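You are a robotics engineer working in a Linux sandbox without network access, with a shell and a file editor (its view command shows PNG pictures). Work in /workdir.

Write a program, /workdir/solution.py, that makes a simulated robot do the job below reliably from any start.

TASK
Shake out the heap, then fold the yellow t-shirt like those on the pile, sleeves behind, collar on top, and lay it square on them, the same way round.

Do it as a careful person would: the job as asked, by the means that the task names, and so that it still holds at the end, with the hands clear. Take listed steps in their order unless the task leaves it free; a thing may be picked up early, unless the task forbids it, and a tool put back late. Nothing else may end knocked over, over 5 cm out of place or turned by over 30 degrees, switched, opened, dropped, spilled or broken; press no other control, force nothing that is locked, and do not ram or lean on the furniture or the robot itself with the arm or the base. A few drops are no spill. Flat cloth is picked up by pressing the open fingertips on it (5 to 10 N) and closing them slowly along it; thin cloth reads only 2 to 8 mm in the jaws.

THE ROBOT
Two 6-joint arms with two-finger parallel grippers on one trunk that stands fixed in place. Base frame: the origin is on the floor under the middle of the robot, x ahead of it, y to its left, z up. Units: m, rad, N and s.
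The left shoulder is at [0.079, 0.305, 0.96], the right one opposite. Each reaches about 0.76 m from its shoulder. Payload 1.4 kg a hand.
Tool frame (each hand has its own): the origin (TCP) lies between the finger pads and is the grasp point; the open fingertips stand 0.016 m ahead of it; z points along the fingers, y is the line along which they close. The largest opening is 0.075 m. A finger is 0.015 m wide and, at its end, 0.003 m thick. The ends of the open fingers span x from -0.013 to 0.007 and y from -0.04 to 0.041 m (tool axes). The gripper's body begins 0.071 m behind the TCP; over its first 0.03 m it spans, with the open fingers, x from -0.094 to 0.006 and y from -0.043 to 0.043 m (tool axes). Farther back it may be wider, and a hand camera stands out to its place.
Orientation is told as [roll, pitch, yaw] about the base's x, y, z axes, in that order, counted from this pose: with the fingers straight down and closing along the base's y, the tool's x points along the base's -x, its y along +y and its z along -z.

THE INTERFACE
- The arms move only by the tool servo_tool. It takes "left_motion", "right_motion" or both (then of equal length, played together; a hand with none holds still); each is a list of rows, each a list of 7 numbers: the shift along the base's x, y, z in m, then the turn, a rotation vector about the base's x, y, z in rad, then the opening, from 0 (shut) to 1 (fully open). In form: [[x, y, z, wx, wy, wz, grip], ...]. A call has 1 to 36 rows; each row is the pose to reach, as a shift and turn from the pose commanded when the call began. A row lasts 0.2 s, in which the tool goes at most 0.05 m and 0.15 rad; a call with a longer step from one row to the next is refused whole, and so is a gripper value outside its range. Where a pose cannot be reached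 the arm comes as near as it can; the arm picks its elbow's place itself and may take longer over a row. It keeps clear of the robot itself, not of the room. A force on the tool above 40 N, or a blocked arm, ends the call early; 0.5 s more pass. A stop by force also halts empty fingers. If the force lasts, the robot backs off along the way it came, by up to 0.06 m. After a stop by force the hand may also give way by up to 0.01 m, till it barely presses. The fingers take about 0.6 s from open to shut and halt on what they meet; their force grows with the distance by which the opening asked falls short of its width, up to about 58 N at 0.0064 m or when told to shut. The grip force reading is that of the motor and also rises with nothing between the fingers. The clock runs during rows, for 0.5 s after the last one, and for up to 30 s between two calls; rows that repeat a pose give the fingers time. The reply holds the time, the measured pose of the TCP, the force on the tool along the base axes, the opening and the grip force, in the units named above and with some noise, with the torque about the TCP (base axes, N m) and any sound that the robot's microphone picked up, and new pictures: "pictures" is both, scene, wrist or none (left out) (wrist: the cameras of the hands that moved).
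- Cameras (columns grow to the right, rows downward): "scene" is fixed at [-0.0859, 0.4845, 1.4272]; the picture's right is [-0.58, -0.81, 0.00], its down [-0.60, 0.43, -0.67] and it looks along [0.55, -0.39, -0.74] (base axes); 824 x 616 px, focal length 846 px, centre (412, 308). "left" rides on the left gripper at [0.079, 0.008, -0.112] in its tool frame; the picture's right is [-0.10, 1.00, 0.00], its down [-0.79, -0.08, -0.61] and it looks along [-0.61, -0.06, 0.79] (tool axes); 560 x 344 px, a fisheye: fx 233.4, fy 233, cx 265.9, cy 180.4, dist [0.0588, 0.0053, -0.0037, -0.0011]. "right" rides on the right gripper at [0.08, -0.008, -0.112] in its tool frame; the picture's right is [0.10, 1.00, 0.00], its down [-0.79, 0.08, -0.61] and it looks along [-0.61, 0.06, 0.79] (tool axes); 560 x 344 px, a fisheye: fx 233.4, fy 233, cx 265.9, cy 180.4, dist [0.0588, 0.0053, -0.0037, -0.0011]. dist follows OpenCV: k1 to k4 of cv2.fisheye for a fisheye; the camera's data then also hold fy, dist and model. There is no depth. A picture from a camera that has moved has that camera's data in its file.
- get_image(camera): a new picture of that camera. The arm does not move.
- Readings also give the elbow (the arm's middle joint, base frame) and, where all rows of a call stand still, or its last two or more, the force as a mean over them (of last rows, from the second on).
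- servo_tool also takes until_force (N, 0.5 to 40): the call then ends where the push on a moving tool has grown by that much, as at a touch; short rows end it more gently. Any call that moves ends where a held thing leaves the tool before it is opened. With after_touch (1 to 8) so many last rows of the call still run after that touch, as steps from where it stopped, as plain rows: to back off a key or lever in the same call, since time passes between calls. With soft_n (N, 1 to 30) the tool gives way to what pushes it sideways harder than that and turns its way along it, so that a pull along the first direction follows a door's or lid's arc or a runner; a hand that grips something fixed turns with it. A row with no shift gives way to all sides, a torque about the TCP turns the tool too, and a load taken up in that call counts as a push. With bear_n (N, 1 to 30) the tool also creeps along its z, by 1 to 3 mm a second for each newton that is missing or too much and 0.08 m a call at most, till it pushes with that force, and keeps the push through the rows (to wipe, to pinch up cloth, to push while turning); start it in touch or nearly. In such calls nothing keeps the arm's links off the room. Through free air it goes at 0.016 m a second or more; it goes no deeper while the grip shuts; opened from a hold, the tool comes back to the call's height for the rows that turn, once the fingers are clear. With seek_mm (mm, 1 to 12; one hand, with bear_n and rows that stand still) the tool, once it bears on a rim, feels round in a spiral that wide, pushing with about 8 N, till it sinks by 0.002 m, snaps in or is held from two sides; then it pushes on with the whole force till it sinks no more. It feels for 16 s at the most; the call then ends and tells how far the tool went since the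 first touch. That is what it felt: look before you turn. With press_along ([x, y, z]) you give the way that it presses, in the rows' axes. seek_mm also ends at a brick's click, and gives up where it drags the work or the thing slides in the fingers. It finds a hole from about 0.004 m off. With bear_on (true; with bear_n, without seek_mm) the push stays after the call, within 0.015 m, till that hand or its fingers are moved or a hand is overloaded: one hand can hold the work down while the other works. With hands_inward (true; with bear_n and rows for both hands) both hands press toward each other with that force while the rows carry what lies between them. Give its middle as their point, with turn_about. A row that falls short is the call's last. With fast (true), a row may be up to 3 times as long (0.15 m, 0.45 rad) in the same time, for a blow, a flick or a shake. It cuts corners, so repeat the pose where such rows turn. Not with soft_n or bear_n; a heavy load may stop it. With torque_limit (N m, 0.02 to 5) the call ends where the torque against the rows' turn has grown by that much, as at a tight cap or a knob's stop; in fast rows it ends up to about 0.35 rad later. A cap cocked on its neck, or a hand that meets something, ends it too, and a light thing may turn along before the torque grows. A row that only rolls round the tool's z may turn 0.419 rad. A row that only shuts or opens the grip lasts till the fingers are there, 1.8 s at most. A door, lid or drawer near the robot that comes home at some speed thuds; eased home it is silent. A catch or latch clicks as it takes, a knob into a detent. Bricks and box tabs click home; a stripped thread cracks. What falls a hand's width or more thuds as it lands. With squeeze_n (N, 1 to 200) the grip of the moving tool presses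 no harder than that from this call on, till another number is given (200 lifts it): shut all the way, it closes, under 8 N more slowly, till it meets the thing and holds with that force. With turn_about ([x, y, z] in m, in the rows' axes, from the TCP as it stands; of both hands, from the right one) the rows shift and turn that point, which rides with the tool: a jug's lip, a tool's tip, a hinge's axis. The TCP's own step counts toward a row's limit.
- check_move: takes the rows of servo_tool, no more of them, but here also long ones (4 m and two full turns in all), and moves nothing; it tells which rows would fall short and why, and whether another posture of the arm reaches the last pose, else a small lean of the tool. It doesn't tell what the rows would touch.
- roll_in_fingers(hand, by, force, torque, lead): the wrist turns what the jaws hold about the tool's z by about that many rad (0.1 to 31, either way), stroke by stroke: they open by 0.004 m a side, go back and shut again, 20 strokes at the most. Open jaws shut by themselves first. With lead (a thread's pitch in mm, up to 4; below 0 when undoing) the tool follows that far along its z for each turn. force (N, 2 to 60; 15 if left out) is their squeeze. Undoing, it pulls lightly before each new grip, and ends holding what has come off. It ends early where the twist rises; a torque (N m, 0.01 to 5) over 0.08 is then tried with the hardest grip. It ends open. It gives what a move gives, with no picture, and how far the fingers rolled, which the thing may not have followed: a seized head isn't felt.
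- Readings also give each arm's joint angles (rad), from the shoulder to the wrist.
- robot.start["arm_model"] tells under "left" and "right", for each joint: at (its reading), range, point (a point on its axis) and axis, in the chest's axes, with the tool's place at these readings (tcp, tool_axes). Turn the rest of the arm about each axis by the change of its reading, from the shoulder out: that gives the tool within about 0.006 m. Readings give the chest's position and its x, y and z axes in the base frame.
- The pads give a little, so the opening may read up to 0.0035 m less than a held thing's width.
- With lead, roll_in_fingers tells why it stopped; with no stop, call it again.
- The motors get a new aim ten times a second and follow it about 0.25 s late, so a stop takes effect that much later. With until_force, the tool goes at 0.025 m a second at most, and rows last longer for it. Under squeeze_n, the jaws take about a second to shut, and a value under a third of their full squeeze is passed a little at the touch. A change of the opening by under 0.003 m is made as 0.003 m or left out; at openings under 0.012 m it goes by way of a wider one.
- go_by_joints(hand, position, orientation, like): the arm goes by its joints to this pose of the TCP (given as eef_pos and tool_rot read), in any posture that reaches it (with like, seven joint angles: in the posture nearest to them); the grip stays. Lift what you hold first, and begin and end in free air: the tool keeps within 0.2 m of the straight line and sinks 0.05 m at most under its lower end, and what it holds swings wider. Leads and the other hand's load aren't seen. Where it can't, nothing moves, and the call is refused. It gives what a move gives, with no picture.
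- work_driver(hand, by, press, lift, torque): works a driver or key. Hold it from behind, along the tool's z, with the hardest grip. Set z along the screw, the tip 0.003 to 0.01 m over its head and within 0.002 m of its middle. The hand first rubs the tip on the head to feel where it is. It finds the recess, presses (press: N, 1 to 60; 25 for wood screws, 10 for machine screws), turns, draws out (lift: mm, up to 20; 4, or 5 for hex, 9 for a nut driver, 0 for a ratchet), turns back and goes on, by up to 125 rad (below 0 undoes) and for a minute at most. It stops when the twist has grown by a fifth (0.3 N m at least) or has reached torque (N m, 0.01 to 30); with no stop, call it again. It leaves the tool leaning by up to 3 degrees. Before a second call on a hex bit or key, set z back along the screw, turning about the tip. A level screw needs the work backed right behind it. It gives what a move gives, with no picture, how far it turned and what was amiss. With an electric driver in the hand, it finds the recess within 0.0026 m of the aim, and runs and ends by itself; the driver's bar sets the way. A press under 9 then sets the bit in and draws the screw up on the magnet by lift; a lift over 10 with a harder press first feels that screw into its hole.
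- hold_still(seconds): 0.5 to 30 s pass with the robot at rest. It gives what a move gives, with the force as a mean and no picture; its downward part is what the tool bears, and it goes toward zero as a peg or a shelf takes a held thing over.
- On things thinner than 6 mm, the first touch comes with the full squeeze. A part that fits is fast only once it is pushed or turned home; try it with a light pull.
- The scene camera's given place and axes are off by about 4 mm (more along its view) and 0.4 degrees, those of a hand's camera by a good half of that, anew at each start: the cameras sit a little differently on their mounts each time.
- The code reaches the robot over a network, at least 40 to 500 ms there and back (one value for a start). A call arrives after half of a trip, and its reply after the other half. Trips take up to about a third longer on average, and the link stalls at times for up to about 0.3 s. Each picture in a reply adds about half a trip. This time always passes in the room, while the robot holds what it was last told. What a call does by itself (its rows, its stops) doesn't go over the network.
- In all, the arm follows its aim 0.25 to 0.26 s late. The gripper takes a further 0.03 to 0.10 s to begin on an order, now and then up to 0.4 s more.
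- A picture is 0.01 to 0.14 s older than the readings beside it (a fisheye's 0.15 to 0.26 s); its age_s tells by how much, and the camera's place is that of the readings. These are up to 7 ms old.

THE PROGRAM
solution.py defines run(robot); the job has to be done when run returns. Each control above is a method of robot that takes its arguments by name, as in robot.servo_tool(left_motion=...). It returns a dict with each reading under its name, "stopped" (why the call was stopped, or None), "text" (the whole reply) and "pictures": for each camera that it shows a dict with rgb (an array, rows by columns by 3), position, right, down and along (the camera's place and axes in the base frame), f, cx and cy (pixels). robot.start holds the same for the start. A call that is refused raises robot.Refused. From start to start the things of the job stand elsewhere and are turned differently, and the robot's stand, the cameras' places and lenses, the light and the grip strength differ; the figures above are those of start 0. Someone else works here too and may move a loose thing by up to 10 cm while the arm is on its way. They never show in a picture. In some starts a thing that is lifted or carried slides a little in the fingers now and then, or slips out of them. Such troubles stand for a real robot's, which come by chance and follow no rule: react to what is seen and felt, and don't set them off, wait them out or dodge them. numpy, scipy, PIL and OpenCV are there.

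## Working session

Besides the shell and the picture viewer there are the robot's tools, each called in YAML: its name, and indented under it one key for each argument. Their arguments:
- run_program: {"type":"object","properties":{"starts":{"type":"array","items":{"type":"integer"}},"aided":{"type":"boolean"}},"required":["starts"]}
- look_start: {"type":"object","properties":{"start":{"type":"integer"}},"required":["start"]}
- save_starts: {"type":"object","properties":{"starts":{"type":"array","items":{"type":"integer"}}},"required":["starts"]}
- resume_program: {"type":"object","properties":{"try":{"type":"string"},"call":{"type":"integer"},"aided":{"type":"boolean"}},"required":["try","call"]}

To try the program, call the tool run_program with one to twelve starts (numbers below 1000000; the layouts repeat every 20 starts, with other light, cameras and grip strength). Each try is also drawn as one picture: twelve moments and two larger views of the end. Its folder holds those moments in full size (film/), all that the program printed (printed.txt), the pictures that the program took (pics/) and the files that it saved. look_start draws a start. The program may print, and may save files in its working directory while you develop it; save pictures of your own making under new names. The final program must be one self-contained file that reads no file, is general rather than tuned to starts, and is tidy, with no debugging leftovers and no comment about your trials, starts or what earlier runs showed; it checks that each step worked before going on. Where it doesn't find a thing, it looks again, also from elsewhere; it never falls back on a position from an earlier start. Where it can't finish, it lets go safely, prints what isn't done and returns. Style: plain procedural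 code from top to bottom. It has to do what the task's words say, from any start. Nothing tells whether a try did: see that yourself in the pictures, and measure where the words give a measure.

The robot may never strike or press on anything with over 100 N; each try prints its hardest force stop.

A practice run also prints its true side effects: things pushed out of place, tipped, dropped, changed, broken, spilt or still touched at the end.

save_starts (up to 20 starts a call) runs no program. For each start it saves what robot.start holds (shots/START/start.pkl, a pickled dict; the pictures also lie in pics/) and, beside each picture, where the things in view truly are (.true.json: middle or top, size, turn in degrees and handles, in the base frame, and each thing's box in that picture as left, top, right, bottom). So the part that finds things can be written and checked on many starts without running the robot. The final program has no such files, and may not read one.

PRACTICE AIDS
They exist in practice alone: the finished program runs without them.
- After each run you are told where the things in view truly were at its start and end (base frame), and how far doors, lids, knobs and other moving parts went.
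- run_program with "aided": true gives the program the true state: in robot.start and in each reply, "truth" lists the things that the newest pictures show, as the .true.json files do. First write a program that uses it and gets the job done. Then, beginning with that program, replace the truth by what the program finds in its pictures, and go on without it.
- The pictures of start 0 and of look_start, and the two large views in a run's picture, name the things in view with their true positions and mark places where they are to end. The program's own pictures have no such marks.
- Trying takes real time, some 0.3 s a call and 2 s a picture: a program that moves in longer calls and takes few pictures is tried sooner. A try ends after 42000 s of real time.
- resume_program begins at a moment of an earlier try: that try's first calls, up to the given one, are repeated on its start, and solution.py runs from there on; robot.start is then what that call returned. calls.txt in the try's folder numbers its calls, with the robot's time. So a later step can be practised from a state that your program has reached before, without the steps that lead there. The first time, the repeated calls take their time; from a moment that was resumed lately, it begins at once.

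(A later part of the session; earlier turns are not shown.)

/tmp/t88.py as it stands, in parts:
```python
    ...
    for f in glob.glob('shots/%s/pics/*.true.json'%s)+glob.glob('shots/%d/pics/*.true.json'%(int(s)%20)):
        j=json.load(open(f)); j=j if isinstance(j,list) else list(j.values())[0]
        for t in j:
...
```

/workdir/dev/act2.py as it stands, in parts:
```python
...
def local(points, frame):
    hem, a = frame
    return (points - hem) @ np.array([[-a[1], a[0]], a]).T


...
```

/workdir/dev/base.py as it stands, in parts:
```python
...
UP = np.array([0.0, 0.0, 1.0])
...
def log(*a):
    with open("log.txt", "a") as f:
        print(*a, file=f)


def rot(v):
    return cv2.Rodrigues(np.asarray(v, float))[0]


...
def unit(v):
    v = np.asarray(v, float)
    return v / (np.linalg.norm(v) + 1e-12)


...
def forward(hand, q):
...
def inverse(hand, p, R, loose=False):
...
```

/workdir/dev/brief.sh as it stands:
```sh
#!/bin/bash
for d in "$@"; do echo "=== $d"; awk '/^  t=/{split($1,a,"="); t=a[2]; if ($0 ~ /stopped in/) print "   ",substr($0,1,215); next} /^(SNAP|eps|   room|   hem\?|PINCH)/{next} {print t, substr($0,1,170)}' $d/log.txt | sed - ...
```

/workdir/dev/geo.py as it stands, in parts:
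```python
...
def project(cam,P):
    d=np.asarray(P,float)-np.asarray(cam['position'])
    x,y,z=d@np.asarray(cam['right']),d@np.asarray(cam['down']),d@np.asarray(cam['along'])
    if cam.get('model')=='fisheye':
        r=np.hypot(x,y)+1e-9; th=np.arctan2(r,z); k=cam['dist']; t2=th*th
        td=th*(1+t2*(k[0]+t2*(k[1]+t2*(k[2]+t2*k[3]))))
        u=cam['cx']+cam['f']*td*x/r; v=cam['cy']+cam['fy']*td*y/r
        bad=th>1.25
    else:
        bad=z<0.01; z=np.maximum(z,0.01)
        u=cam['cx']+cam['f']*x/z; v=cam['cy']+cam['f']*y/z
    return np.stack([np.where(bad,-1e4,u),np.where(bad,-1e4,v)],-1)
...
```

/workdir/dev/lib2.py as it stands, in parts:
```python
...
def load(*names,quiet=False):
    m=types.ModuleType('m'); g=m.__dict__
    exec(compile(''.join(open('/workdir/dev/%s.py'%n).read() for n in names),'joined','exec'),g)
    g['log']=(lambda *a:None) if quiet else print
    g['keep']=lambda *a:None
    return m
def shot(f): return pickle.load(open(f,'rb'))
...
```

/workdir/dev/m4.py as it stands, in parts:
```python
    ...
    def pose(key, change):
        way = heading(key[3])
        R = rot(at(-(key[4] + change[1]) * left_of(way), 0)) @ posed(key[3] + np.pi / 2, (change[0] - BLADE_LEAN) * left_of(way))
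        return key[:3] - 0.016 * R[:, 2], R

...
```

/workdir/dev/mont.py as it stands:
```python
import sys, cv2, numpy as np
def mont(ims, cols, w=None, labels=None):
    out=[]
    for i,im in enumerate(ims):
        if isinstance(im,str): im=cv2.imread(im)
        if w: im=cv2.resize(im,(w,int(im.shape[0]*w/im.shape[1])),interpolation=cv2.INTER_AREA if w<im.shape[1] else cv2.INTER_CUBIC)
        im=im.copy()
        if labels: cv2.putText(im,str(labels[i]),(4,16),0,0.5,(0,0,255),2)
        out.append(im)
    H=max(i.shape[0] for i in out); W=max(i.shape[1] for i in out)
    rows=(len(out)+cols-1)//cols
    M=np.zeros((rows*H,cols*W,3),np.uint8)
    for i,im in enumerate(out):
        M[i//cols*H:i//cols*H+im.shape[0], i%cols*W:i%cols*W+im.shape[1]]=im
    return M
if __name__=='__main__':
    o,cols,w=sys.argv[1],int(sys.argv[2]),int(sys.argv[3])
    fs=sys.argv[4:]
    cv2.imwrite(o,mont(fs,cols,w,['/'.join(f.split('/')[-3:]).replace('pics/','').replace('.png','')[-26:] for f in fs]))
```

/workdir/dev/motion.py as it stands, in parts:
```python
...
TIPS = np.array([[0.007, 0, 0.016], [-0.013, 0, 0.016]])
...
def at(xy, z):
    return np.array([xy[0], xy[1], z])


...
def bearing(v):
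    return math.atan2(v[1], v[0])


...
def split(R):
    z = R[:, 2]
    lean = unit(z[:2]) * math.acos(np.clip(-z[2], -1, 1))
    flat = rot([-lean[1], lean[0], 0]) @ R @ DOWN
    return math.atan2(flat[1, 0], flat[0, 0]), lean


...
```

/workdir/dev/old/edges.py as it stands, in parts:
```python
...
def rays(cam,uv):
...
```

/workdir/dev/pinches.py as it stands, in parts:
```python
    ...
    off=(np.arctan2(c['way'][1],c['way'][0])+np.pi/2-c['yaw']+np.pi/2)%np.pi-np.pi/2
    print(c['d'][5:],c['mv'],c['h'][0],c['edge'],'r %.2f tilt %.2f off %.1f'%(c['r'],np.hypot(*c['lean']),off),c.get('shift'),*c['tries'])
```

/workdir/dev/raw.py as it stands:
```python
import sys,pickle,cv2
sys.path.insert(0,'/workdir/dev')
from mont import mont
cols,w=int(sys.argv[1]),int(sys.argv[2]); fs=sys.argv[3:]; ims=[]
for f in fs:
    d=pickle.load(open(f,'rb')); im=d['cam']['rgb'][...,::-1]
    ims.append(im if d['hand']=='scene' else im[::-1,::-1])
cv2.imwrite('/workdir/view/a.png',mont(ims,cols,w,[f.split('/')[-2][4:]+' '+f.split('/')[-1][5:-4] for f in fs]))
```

```bash
cd /workdir; head -c 700 shots/101/pics/000_scene.true.json; echo; head -c 700 shots/1/pics/000_scene.true.json; echo; grep -l white shots/*/pics/*.true.json | wc -l;  grep -l white shots/*/pics/*.true.json | head -30 | tr '\n' ' '
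```

```text
{"time_s": 0.0, "things": [{"name": "yellow t-shirt", "centre": [0.314, 0.372, 0.767], "corners": [[0.212, 0.325, 0.744], [0.344, 0.247, 0.742], [0.404, 0.413, 0.749], [0.332, 0.487, 0.746]], "top_z": 0.813, "own_corners": [[0.301, 0.428, 0.742], [0.244, 0.367, 0.742], [0.228, 0.327, 0.741], [0.363, 0.45, 0.741]], "lies_open": 0.2, "neck": [0.335, 0.27, 0.749], "box": [109, 431, 373, 602]}, {"name": "folded white t-shirt", "centre": [0.046, 0.622, 0.771], "size": [0.189, 0.229, 0.021], "yaw": -60.0, "tilt": 0, "foot_top_z": [0.761, 0.782]}, {"name": "folded blue t-shirt", "centre": [0.053, 0.629, 0.75], "size": [0.189, 0.229, 0.021], "yaw": -62.0, "tilt": 0, "foot_top_z": [0.738, 0.762]}]}
{"time_s": 0.0, "things": [{"name": "yellow t-shirt", "centre": [0.314, 0.372, 0.767], "corners": [[0.212, 0.325, 0.744], [0.344, 0.247, 0.742], [0.404, 0.413, 0.749], [0.332, 0.487, 0.746]], "top_z": 0.813, "own_corners": [[0.301, 0.428, 0.742], [0.244, 0.367, 0.742], [0.228, 0.327, 0.741], [0.363, 0.45, 0.741]], "lies_open": 0.2, "neck": [0.335, 0.27, 0.749], "box": [150, 403, 413, 616]}, {"name": "folded white t-shirt", "centre": [0.046, 0.622, 0.771], "size": [0.189, 0.229, 0.021], "yaw": -60.0, "tilt": 0, "foot_top_z": [0.761, 0.782]}, {"name": "folded blue t-shirt", "centre": [0.053, 0.629, 0.75], "size": [0.189, 0.229, 0.021], "yaw": -62.0, "tilt": 0, "foot_top_z": [0.738, 0.762]}]}
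96
shots/0/pics/000_left.true.json shots/0/pics/000_right.true.json shots/0/pics/000_scene.true.json shots/1/pics/000_left.true.json shots/1/pics/000_right.true.json shots/1/pics/000_scene.true.json shots/10/pics/000_left.true.json shots/10/pics/000_right.true.json shots/10/pics/000_scene.true.json shots/100/pics/000_left.true.json shots/100/pics/000_right.true.json shots/100/pics/000_scene.true.json shots/101/pics/000_left.true.json shots/101/pics/000_right.true.json shots/101/pics/000_scene.true.json shots/102/pics/000_left.true.json shots/102/pics/000_right.true.json shots/102/pics/000_scene.true.json shots/107/pics/000_left.true.json shots/107/pics/000_right.true.json shots/107/pics/000_scene.true.json shots/11/pics/000_left.true.json shots/11/pics/000_right.true.json shots/11/pics/000_scene.true.json shots/112/pics/000_left.true.json shots/112/pics/000_right.true.json shots/112/pics/000_scene.true.json shots/114/pics/000_left.true.json shots/114/pics/000_right.true.json shots/114/pics/000_scene.true.json 
```

```bash
cd /workdir; sed -i "s/j=j if isinstance(j,list) else list(j.values())\[0\]/j=j['things']/" /tmp/t88.py; python3 /tmp/t88.py
```

```text
 44 [-0.338 -4.082  6.3  ] az 1.47 look [ 7.216 -8.362] close [14.862 -9.102] read close [  8. -13.]
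 49 [ 6.934  1.795 -8.277] az 1.64 look [-22.96  -3.67] close [-26.04   -2.204] read close [-29.  16.]
 50 [-3.444 -0.339 -1.269] az 1.61 look [ 14.045 -13.28 ] close [ 17.774 -11.736] read close [ 22. -21.]
 55 [-5.047 -0.149 -0.046] az 1.65 look [3.973 5.754] close [10.181  3.916] read close [18. -8.]
 57 [0.837 2.659 3.916] az 1.61 look [-10.6     2.416] close [-2.564 -0.57 ] read close [3. 8.]
 58 [ 5.794 -0.212 -0.69 ] az 1.66 look [-18.292   0.113] close [-17.082  -2.404] read close [-28.  11.]
 59 [ 1.055 -1.588 -5.597] az 1.64 look [-0.297 -7.954] close [-7.497 -4.585] read close [-14.  -5.]
 66 [-1.166  0.446  2.557] az 1.67 look [-2.103 -4.755] close [ 1.945 -7.325] read close [ 6. -8.]
 67 [-4.99  -2.58   2.495] az 1.54 look [12.857 -8.098] close [5.479 0.208] read close [  1. -16.]
 73 [10.326  0.525 -0.86 ] az 1.63 look [-28.569   5.529] close [-30.989   8.971] read close [-39.  40.]
 79 [ 0.515 -1.97  -5.317] az 1.64 look [ 0.42  -7.052] close [-5.334 -5.625] read close [-12.  -8.]
 82 [-3.753  1.097  3.238] az 1.75 look [ 5.358 -1.66 ] close [ 1.935 -2.043] read close [  9. -10.]
100 [-0.398 -1.386  2.714] az 1.51 look [-3.661 -2.445] close [-1.563 -6.996] read close [-3. -9.]
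101 [ 6.058  0.615 -0.182] az 1.61 look [-22.952   4.841] close [-31.391   2.235] read close [-35.  21.]
102 [-3.539  0.362  3.455] az 1.75 look [ 5.406 -3.397] close [-0.042 -1.669] read close [  5. -10.]
103 [ 5.17  -0.823 -1.688] az 1.77 look [-12.111   1.828] close [-13.163   4.027] read close [-22.  17.]
107 [-5.304 -2.647  2.955] az 1.54 look [ 9.813 -5.715] close [3.362 0.052] read close [ -1. -17.]
112 [ 6.214 -4.071  0.799] az 1.86 look [-17.011   0.758] close [-24.876   1.157] read close [-44.  12.]
114 [ 0.124 -0.977 -4.215] az 1.61 look [-3.754 -7.98 ] close [-1.108 -6.853] read close [ -5. -10.]
[[-256.511   68.922 -267.637   50.918 -373.957  323.779]
 [-151.389  107.491  -62.368   43.215  223.687  195.175]
 [ -21.488   59.652   21.154   28.786   35.946   64.977]
 [  -3.407   -2.597   -3.905   -2.239   -3.896   -1.732]]
[3.186 3.799 6.33  4.412 7.342 4.799] [12.577  5.261 14.326  4.987 18.977 15.665]
```

```bash
cd /workdir; python3 -c "
import pickle
for s in (0,1,5,101,44,73):
    d=pickle.load(open('shots/%d/start.pkl'%s,'rb')); print(d['left_eef_pos'],d['right_eef_pos'],d['left_joint angles'],d['right_joint angles'])"
cat > /tmp/t89.py <<'E'
import sys,re,glob,pickle; sys.path.insert(0,'/workdir/dev')
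from lib2 import *
from scipy.optimize import least_squares
np.set_printoptions(precision=3,suppress=True,linewidth=200)
m=load('m1','m2',quiet=True); UP=m.UP
REF={'left':m.inverse('left',np.array([0.3085,0.3783,0.9765]),m.DOWN),'right':m.inverse('right',np.array([0.2719,0.0222,0.9772]),m.DOWN)}
rec=[q for q in pickle.load(open('/tmp/rays.pkl','rb')) if q['agree']>0.85 and q['move'] in('hem','change','corner','sleeve','tuck','half','pair','shoulders')]
for q in rec:
    v=q['view']; p=v['pose'][0]
    q['ray0']=(m.at(q['g'],v['z'])-p)@m.rot(v['axes']@v['eps'])+p-v['pos']
    q['ray1']=m.at(q['g']+q['shift'],v['z'])-q['pos']
    q['q0']=m.inverse('left',*v['pose']); q['q1']=m.inverse(q['h'],*q['pose'])
def comp(h,off): return m.forward(h,REF[h])[0]-m.forward(h,REF[h]+off)[0]
def hit(hand,qq,pose,pos,ray,off,z,t):
    p0,R0=m.forward(hand,qq); p1,R1=m.forward(hand,qq+off); T=R1@R0.T
    c=pose[0]+(p1-p0)+T@(pos-pose[0])+t; d=T@ray
    return (c+d*(z-c[2])/d[2])[:2]
def res(X,off):
    t={h:comp(h,off[h]) for h in off}
    return np.array([hit('left',q['q0'],q['view']['pose'],q['view']['pos'],q['ray0'],off['left'],q['view']['z'],t['left'])-hit(q['h'],q['q1'],q['pose'],q['pos'],q['ray1'],off[q['h']],q['view']['z'],t[q['h']]) for q in X])
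if __name__=='__main__':
  S=sorted({q['s'] for q in rec},key=int); out={}
  P=[q for q in pickle.load(open('/tmp/pinches2.pkl','rb')) if q['att']==0 and q['move'] not in('flip','tow','lay','towon')]
  for q in P:
    st=next((s for s in q['steps'] if s[2]>5),q['steps'][-1]); q['zm'],q['F']=st[1],st[2]
  for name,sd,base in (('left only',[.05,.025,.035,1e-5,1e-5,1e-5],np.zeros(6)),('wrist',[.05,.025,.035]*2,np.zeros(6)),('pitch R',[.05,.025,.035,.04,1e-5,1e-5],np.zeros(6))):
    R={'left':[],'right':[]};O={}; idx=[3,4,5]
    def full(x):
        o=np.tile(base,(2,1)); o[:,idx]+=x.reshape(2,-1); return dict(left=o[0],right=o[1])
    for s in S:
        X=[q for q in rec if q['s']==s]; w=np.array([[0.004 if q['h']=='left' else 0.007] for q in X])
        x=least_squares(lambda x:np.r_[(res(X,full(x*sd))/w).ravel(),x],np.zeros(6),loss='soft_l1').x*sd
        O[s]=full(x)
        for h in R: R[h].append(res([q for q in X if q['h']==h],O[s]).reshape(-1,2))
    out[name]=O
    for h in R:
        A=np.vstack(R[h]); o=np.array([O[s][h] for s in S])
        X=[q for q in P if q['h']==h and q['s'] in O]
        dz=[]
        for q in X:
            p=m.at(q['xy'],q['z0']); qq=m.inverse(h,p,q['R']); (p0,R0),(p1,R1)=m.forward(h,qq),m.forward(h,qq+O[q['s']][h])
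            dz.append(p1[2]-p0[2]+(m.TIPS@R1.T)[:,2].min()-(m.TIPS@R0.T)[:,2].min()+comp(h,O[q['s']][h])[2])
        y=(np.array([q['zm'] for q in X])+dz)*1000
        G=np.array([[1,q['r']-0.45,q['lo'],abs(q['ls']),q['F']-8] for q in X]); c=np.linalg.lstsq(G,y,rcond=None)[0]; e=y-G@c; far=G[:,1]>0.1
        k=np.linalg.lstsq(np.column_stack([G,np.array(dz)*1000]),y,rcond=None)[0][-1]
        print(name,h,len(A),'bias',np.median(A,0)*1000,'mad',np.median(np.abs(A),0)*1480,'mean',o.mean(0)[3:],'sd',o.std(0)[3:],'| z fit',c,'rms %.2f far %.2f left over %.2f'%(e.std(),e[far].std(),k))
    if name=='wrist': print(np.corrcoef(np.array([np.r_[o['left'][3:],o['right'][3:]] for o in O.values()]).T)[:3,3:])
  pickle.dump(out,open('/tmp/offs2.pkl','wb'))
E
python3 /tmp/t89.py
```

```text
[0.3085, 0.3783, 0.9765] [0.2719, 0.0222, 0.9772] [-0.258, 0.115, 0.0, 1.717, 1.309, 1.576, -0.262] [0.897, 0.562, 0.0, 1.114, 1.463, 1.566, 0.894]
[0.2444, 0.343, 0.9762] [0.273, 0.007, 0.977] [-0.18, -0.155, 0.0, 1.983, 1.311, 1.578, -0.185] [0.873, 0.508, 0.0, 1.197, 1.431, 1.567, 0.867]
[0.3034, 0.3267, 1.0095] [0.271, 0.0401, 0.977] [-0.094, 0.063, 0.0, 1.641, 1.433, 1.566, -0.099] [0.929, 0.632, 0.0, 1.002, 1.503, 1.574, 0.923]
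[0.2975, 0.3464, 0.9766] [0.2731, 0.0084, 0.9771] [-0.159, 0.045, 0.0, 1.792, 1.299, 1.578, -0.164] [0.874, 0.511, 0.0, 1.19, 1.433, 1.567, 0.869]
[0.2601, 0.2962, 0.9763] [0.2706, 0.0435, 0.9772] [0.012, -0.108, 0.0, 1.941, 1.307, 1.564, 0.005] [0.934, 0.646, 0.0, 0.977, 1.513, 1.574, 0.93]
[0.2275, 0.3251, 1.0198] [0.2738, 0.0126, 0.9767] [-0.113, -0.218, 0.0, 1.861, 1.494, 1.574, -0.119] [0.883, 0.532, 0.0, 1.159, 1.447, 1.576, 0.878]
left only left 464 bias [ 0.816 -0.227] mad [3.607 3.245] mean [ 0.02   0.001 -0.008] sd [0.048 0.015 0.032] | z fit [ 1.474  5.364 -4.527 -3.592 -0.009] rms 1.32 far 1.59 left over 0.25
left only right 321 bias [-0.995 -0.06 ] mad [4.31  7.553] mean [0. 0. 0.] sd [0. 0. 0.] | z fit [-1.86  21.975  3.305 -2.464  0.58 ] rms 2.10 far 2.67 left over -1326743.06
wrist left 464 bias [ 0.605 -0.397] mad [3.522 3.083] mean [ 0.021 -0.001 -0.007] sd [0.048 0.017 0.032] | z fit [ 1.482  5.031 -4.499 -3.386 -0.014] rms 1.30 far 1.54 left over 0.25
wrist right 321 bias [-0.206  0.977] mad [2.905 5.197] mean [ 0.028  0.004 -0.002] sd [0.053 0.023 0.025] | z fit [  3.234 -39.003   7.452  -6.931   0.183] rms 2.77 far 3.05 left over 0.69
[[-0.137  0.046 -0.197]
 [-0.437  0.206 -0.136]
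 [ 0.173 -0.312  0.193]]
pitch R left 464 bias [ 0.73  -0.399] mad [3.591 3.113] mean [ 0.021 -0.001 -0.007] sd [0.048 0.017 0.032] | z fit [ 1.474  5.054 -4.533 -3.344 -0.013] rms 1.31 far 1.57 left over 0.25
pitch R right 321 bias [-0.588  0.865] mad [3.628 5.579] mean [ 0.028  0.    -0.   ] sd [0.049 0.    0.   ] | z fit [  2.907 -29.054   5.648  -8.195   0.199] rms 2.58 far 2.95 left over 0.65
```

```bash
cd /workdir; cat > /tmp/t90.py <<'E'
import sys,re,glob,pickle; sys.path.insert(0,'/workdir/dev')
from lib2 import *
np.set_printoptions(precision=3,suppress=True,linewidth=200)
m=load('m1','m2',quiet=True)
for s in (73,101,107,67):
    d=pickle.load(open('shots/%d/start.pkl'%s,'rb')); a=d['arm_model']['left']
    if s==73: print(str(a)[:900])
    r=glob.glob('runs/04[38]_start%d'%s)[0]; E=[]
    for f in sorted(glob.glob(r+'/shot_*left*'))[::4]:
        x=shot(f); q=np.delete(x['q'],2); p,R=m.forward('left',q*[-1,1,1,1,1,1]+[0,0,0.24,0,0,0]) if 0 else (0,0)
        E.append(m.inverse('left',*x['pose'])-q)
    print(s,'ik-read first',E[0],'last',E[-1])
    print('   ',np.delete(x['q'],2),m.inverse('left',*x['pose']))
E
python3 /tmp/t90.py
```

```text
{'at': [-0.1138, -0.21886, 0.0, 1.85965, 1.49383, 1.57481, -0.11903], 'range': [[-2.58309, 3.01942], [-1.53589, 2.05949], [0.0, 0.0], [0.03491, 3.05433], [-1.53589, 1.53589], [0.03491, 3.10669], [-2.05949, 2.05949]], 'point': [[0.06, 0.3, -0.0409], [0.0799, 0.3022, 0.0], [0.0799, 0.3022, 0.0], [0.0229, 0.2957, 0.2577], [0.2699, 0.324, 0.3004], [0.3097, 0.3285, 0.2267], [0.2706, 0.3242, 0.1911]], 'axis': [[0.0, 0.0, -1.0], [-0.1135, 0.9935, 0.0], [0.0, 0.0, 0.0], [-0.1135, 0.9935, 0.0], [-0.1135, 0.9935, 0.0], [0.9935, 0.1135, 0.0071], [-0.0066, -0.0048, 1.0]], 'slides': [False, False, False, False, False, False, False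], 'tcp': [0.2275, 0.3251, 0.0598], 'tool_axes': [[-1.0, 0.0053, -0.0066], [0.0053, 1.0, 0.0048], [0.0066, 0.0048, -1.0]]}
73 ik-read first [-0.23  -0.001  0.003 -0.001 -1.571 -3.737] last [ 4.214 -0.     0.    -0.    -1.571  0.182]
    [-2.107  1.014  1.194  1.452  1.164 -0.091] [ 2.107  1.014  1.194  1.452 -0.407  0.091]
101 ik-read first [-0.238  0.001 -0.001 -0.    -1.571 -3.748] last [ 3.442 -0.001  0.001 -0.002 -1.572 -0.281]
    [-1.721  0.569  1.223  1.491  0.709  0.14 ] [ 1.721  0.568  1.224  1.489 -0.863 -0.141]
107 ik-read first [-0.238 -0.002  0.002 -0.003 -1.571 -3.749] last [ 3.246  0.002 -0.002  0.002 -1.571 -0.372]
    [-1.623  0.661  1.199  1.497  0.67   0.187] [ 1.623  0.663  1.197  1.499 -0.901 -0.185]
67 ik-read first [-0.244  0.001 -0.004  0.003 -1.569 -3.749] last [ 4.186  0.001 -0.001  0.001 -1.57   0.286]
    [-2.093  0.504  1.487  1.489  1.145 -0.143] [ 2.093  0.505  1.486  1.49  -0.425  0.143]
```

```bash
cd /workdir; cat > /tmp/t91.py <<'E'
import sys,re,glob,pickle,json; sys.path.insert(0,'/workdir/dev')
from lib2 import *
np.set_printoptions(precision=0,suppress=True,linewidth=200)
m=load('m1','m2',quiet=True); O=pickle.load(open('/tmp/offs2.pkl','rb'))['left only']
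def arr(s): return np.array(s.replace(',',' ').split(),float)
def true(pose,off): return m.forward('left',m.inverse('left',*pose)+off)
def hit(pose,pos,ray,off,z):
    p1,R1=true(pose,off); T=R1@pose[1].T
    c=p1+T@(pos-pose[0]); d=T@ray
    return (c+d*(z-c[2])/d[2])[:2]
for r in sorted(glob.glob('runs/04[38]_*')):
    s=r.split('start')[1]; T=open(r+'/log.txt').read().split('\n'); L=[l for l in T if l.startswith('PILE')]; F=[l for l in T if l.startswith('FINAL')]
    if not L or not F: continue
    off=O[s]['left']; tilt=float([l for l in T if l.startswith('TILT')][0].split()[1])
    A=[arr(x) for x in re.findall(r'array\(\[([^\]]*)\]',L[0])]; Fi=[arr(x) for x in re.findall(r'\[([^\]]*)\]',F[0])]
    fc=sorted(glob.glob(r+'/shot_*pileclose*'))[0]; n=int(fc.split('shot_')[1][:3]); dc=shot(fc); dl=shot(glob.glob(r+'/shot_%03d_*'%(n-1))[0])
    pos=np.array(dc['cam']['position']); b=hit(dc['pose'],pos,m.at(A[2],0.774)-pos,off,0.774)
    p=dl['pose'][0]; axes=np.column_stack([dl['cam'][k] for k in('right','down','along')]); pos=np.array(dl['cam']['position'])
    ray=lambda xy:(m.at(xy,0.772)-p)@m.rot(axes@dl['eps'])+p-pos
    a=hit(dl['pose'],pos,ray(A[0]),off,0.772); way=m.unit(hit(dl['pose'],pos,ray(A[0]+0.05*A[1]),off,0.772)-a)
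    tw=[shot(f) for f in sorted(glob.glob(r+'/shot_*towing*')) if int(f.split('shot_')[1][:3])>n][:3]
    o=[]
    for d in tw[1:]:
        p1,R1=true(d['pose'],off); tip=p1+0.016*R1[:,2]; p0,R0=d['pose']; tip0=p0+0.016*R0[:,2]
        o+=[np.r_[m.local(tip[:2],(b,way))-m.local(tip0[:2],(A[2],A[3])),tip[2]-tip0[2]]*1000,'%.2f'%np.arcsin(-R1[2]@[np.cos(.56),0,np.sin(.56)])]
    e=Fi[1]
    print('%3s'%s,r[6:8],'d%+.2f'%off[3],'dir %.2f%+.2f'%(m.bearing(A[1]),m.bearing(way)-m.bearing(A[1])),'tilt %.2f'%tilt,'true-read top/end',*o,'| look-close',m.local(a,(b,way))*1000,'landed',np.array([e[0]-e[1],e[2]-e[3]])*500,'turn',F[0].split()[-3])
E
python3 /tmp/t91.py
```

```text
Traceback (most recent call last):
  File "/tmp/t91.py", line 14, in <module>
    off=O[s]['left']; tilt=float([l for l in T if l.startswith('TILT')][0].split()[1])
                                 ~~~~~~~~~~~~~~~~~~~~~~~~~~~~~~~~~~~~~~^^^
IndexError: list index out of range
```

```bash
cd /workdir; sed -i "s/tilt=float(\[l for l in T if l.startswith('TILT')\]\[0\].split()\[1\])/tilt=float(([l for l in T if l.startswith('TILT')]+['x -1'])[0].split()[1])/" /tmp/t91.py; python3 /tmp/t91.py
```

```text
 65 43 d+0.07 dir 0.60+0.00 tilt -1.00 true-read top/end [ 4.939 -2.167  5.04 ] 0.24 [ 7.409  3.977 12.758] -0.04 | look-close [-3.141  4.744] landed [34.5  3. ] turn 0.20
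 66 43 d-0.01 dir 1.15+0.01 tilt -1.00 true-read top/end [-3.728  3.245 -3.114] 0.05 [-2.583  1.222 -3.659] 0.01 | look-close [6.722 1.956] landed [ 4.5 -4. ] turn -0.01
 67 43 d-0.06 dir 0.56-0.00 tilt -1.00 true-read top/end [-5.813 -3.884 -2.465] 0.15 [-4.453 -7.254 -8.391] 0.05 | look-close [-9.044  3.323] landed [16.  -0.5] turn 0.00
 73 43 d+0.11 dir 0.65+0.01 tilt -1.00 true-read top/end [9.895 2.15  1.165] 0.23 [11.288 10.527 17.622] -0.08 | look-close [-4.636 -2.212] landed [34.   0.5] turn 0.10
 79 43 d+0.00 dir 0.25-0.01 tilt -1.00 true-read top/end [-1.835 -1.051  2.358] 0.29 [-1.541 -0.617  1.686] -0.02 | look-close [-2.104  5.934] landed [ 28.5 -13. ] turn 0.22
 82 43 d-0.04 dir 0.74+0.01 tilt -1.00 true-read top/end [-4.609  1.027 -4.794] 0.14 [-3.532 -3.153 -7.57 ] 0.03 | look-close [-1.829  3.024] landed [13.5 -7. ] turn 0.03
100 48 d-0.01 dir 0.82-0.00 tilt 0.00 true-read top/end [-1.074 -0.212 -0.044] 0.01 [-0.651 -0.339 -0.747] 0.01 | look-close [6.327 2.395] landed [7.  4.5] turn 0.11
101 48 d+0.07 dir 0.51+0.00 tilt 0.17 true-read top/end [9.33  1.818 4.066] 0.08 [ 8.921  5.631 12.443] -0.08 | look-close [-2.333  4.827] landed [  9.5 -17. ] turn 0.09
102 48 d-0.04 dir 0.74+0.00 tilt 0.02 true-read top/end [-5.051 -0.462 -4.952] 0.07 [-3.223 -3.637 -7.1  ] 0.05 | look-close [-4.521  3.526] landed [18.   5.5] turn 0.02
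103 48 d+0.06 dir 0.69+0.00 tilt 0.10 true-read top/end [ 7.629 -0.039  6.43 ] 0.02 [ 7.53   3.567 10.541] -0.07 | look-close [-2.99  -2.353] landed [8.5 7. ] turn 0.09
105 48 d+0.06 dir 0.58-0.00 tilt 0.23 true-read top/end [ 7.77  -3.031  8.463] 0.08 [ 7.994  1.836 12.601] -0.08 | look-close [-4.358  1.011] landed [  3. -19.] turn 0.07
106 48 d-0.01 dir 1.13+0.01 tilt 0.00 true-read top/end [-3.811  3.412 -3.388] 0.03 [-2.149  1.592 -3.376] 0.03 | look-close [9.14  1.669] landed [-1.5  1. ] turn 0.00
107 48 d-0.06 dir 0.58-0.01 tilt 0.02 true-read top/end [-4.694 -5.864 -1.982] 0.08 [-4.11  -7.699 -8.032] 0.05 | look-close [-7.689  4.245] landed [ 3.5 -7.5] turn 0.02
112 48 d+0.06 dir 0.66-0.00 tilt 0.19 true-read top/end [ 9.454 -5.485  9.255] 0.12 [10.997  0.634 13.127] -0.07 | look-close [-5.302  4.439] landed [  9.  -19.5] turn 0.12
114 48 d-0.00 dir 1.21-0.00 tilt 0.00 true-read top/end [ 0.927 -1.172  1.237] -0.01 [ 0.957 -1.067  1.089] -0.01 | look-close [ 2.965 -0.685] landed [0. 5.] turn 0.08
```

```bash
cd /workdir; cat /tmp/raw.py; python3 /tmp/raw.py 4 $(for s in 105 112 103; do ls runs/048_start$s/shot_*towing* | tail -3;  ls runs/048_start$s/shot_*flipped* | tail -1; done); for s in 105 112 101 103 102; do grep -A400 "^MOVE lay" runs/048_start$s/log.txt | grep "PINCH\|EMPTY\|CHECK\|shift" | cut -c1-200; grep CHECK runs/048_start$s/log.txt | tail -1; done
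```

```text
import sys,pickle,cv2,numpy as np
cols=int(sys.argv[1]); ims=[]
for f in sys.argv[2:]:
    d=pickle.load(open(f,'rb')); im=cv2.cvtColor(np.ascontiguousarray(d['cam']['rgb']),cv2.COLOR_RGB2BGR)
    if d['hand']=='scene': im=im[272:,264:]
    im=cv2.resize(im,(560,344)); cv2.putText(im,f.split('/')[-2][-2:]+' '+f.split('/')[-1][5:-4],(4,16),0,0.55,(0,0,255),2); ims.append(im)
while len(ims)%cols: ims.append(np.zeros_like(ims[0]))
cv2.imwrite('/workdir/view/a.png',np.vstack([np.hstack(ims[i:i+cols]) for i in range(0,len(ims),cols)]))
PINCH left (array([0.334, 0.435]), array([1.   , 0.015])) (1.5595556930698196, array([ 0.089, -0.559])) r 0.319 opening 0.070
shift left [-0.006 -0.002] agree 0.99
CHECK [0.104 0.106 0.113 0.113] [0.114 0.113 0.121 0.115]
PINCH left (array([0.334, 0.434]), array([1.   , 0.022])) (1.567374246122828, array([ 0.093, -0.559])) r 0.318 opening 0.070
shift left [-0.006  0.004] agree 0.98
CHECK [0.1   0.105 0.112 0.116] [0.103 0.114 0.123 0.122]
PINCH left (array([0.336, 0.438]), array([1.   , 0.028])) (1.5732261794419737, array([ 0.096, -0.558])) r 0.321 opening 0.070
shift left [-0.01  -0.002] agree 0.98
CHECK [0.105 0.101 0.117 0.111] [0.11  0.107 0.126 0.116]
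PINCH left (array([0.33 , 0.433]), array([ 0.998, -0.064])) (1.4813560668090562, array([ 0.045, -0.565])) r 0.313 opening 0.070
shift left [-0.002 -0.   ] agree 0.98
CHECK [0.089 0.081 0.105 0.108] [0.092 0.093 0.116 0.111]
PINCH left (array([0.332, 0.426]), array([ 1.   , -0.009])) (1.5362553239818129, array([ 0.076, -0.561])) r 0.313 opening 0.070
shift left [ 0.002 -0.002] agree 0.98
CHECK [0.097 0.097 0.115 0.116] [0.108 0.109 0.125 0.119]
```

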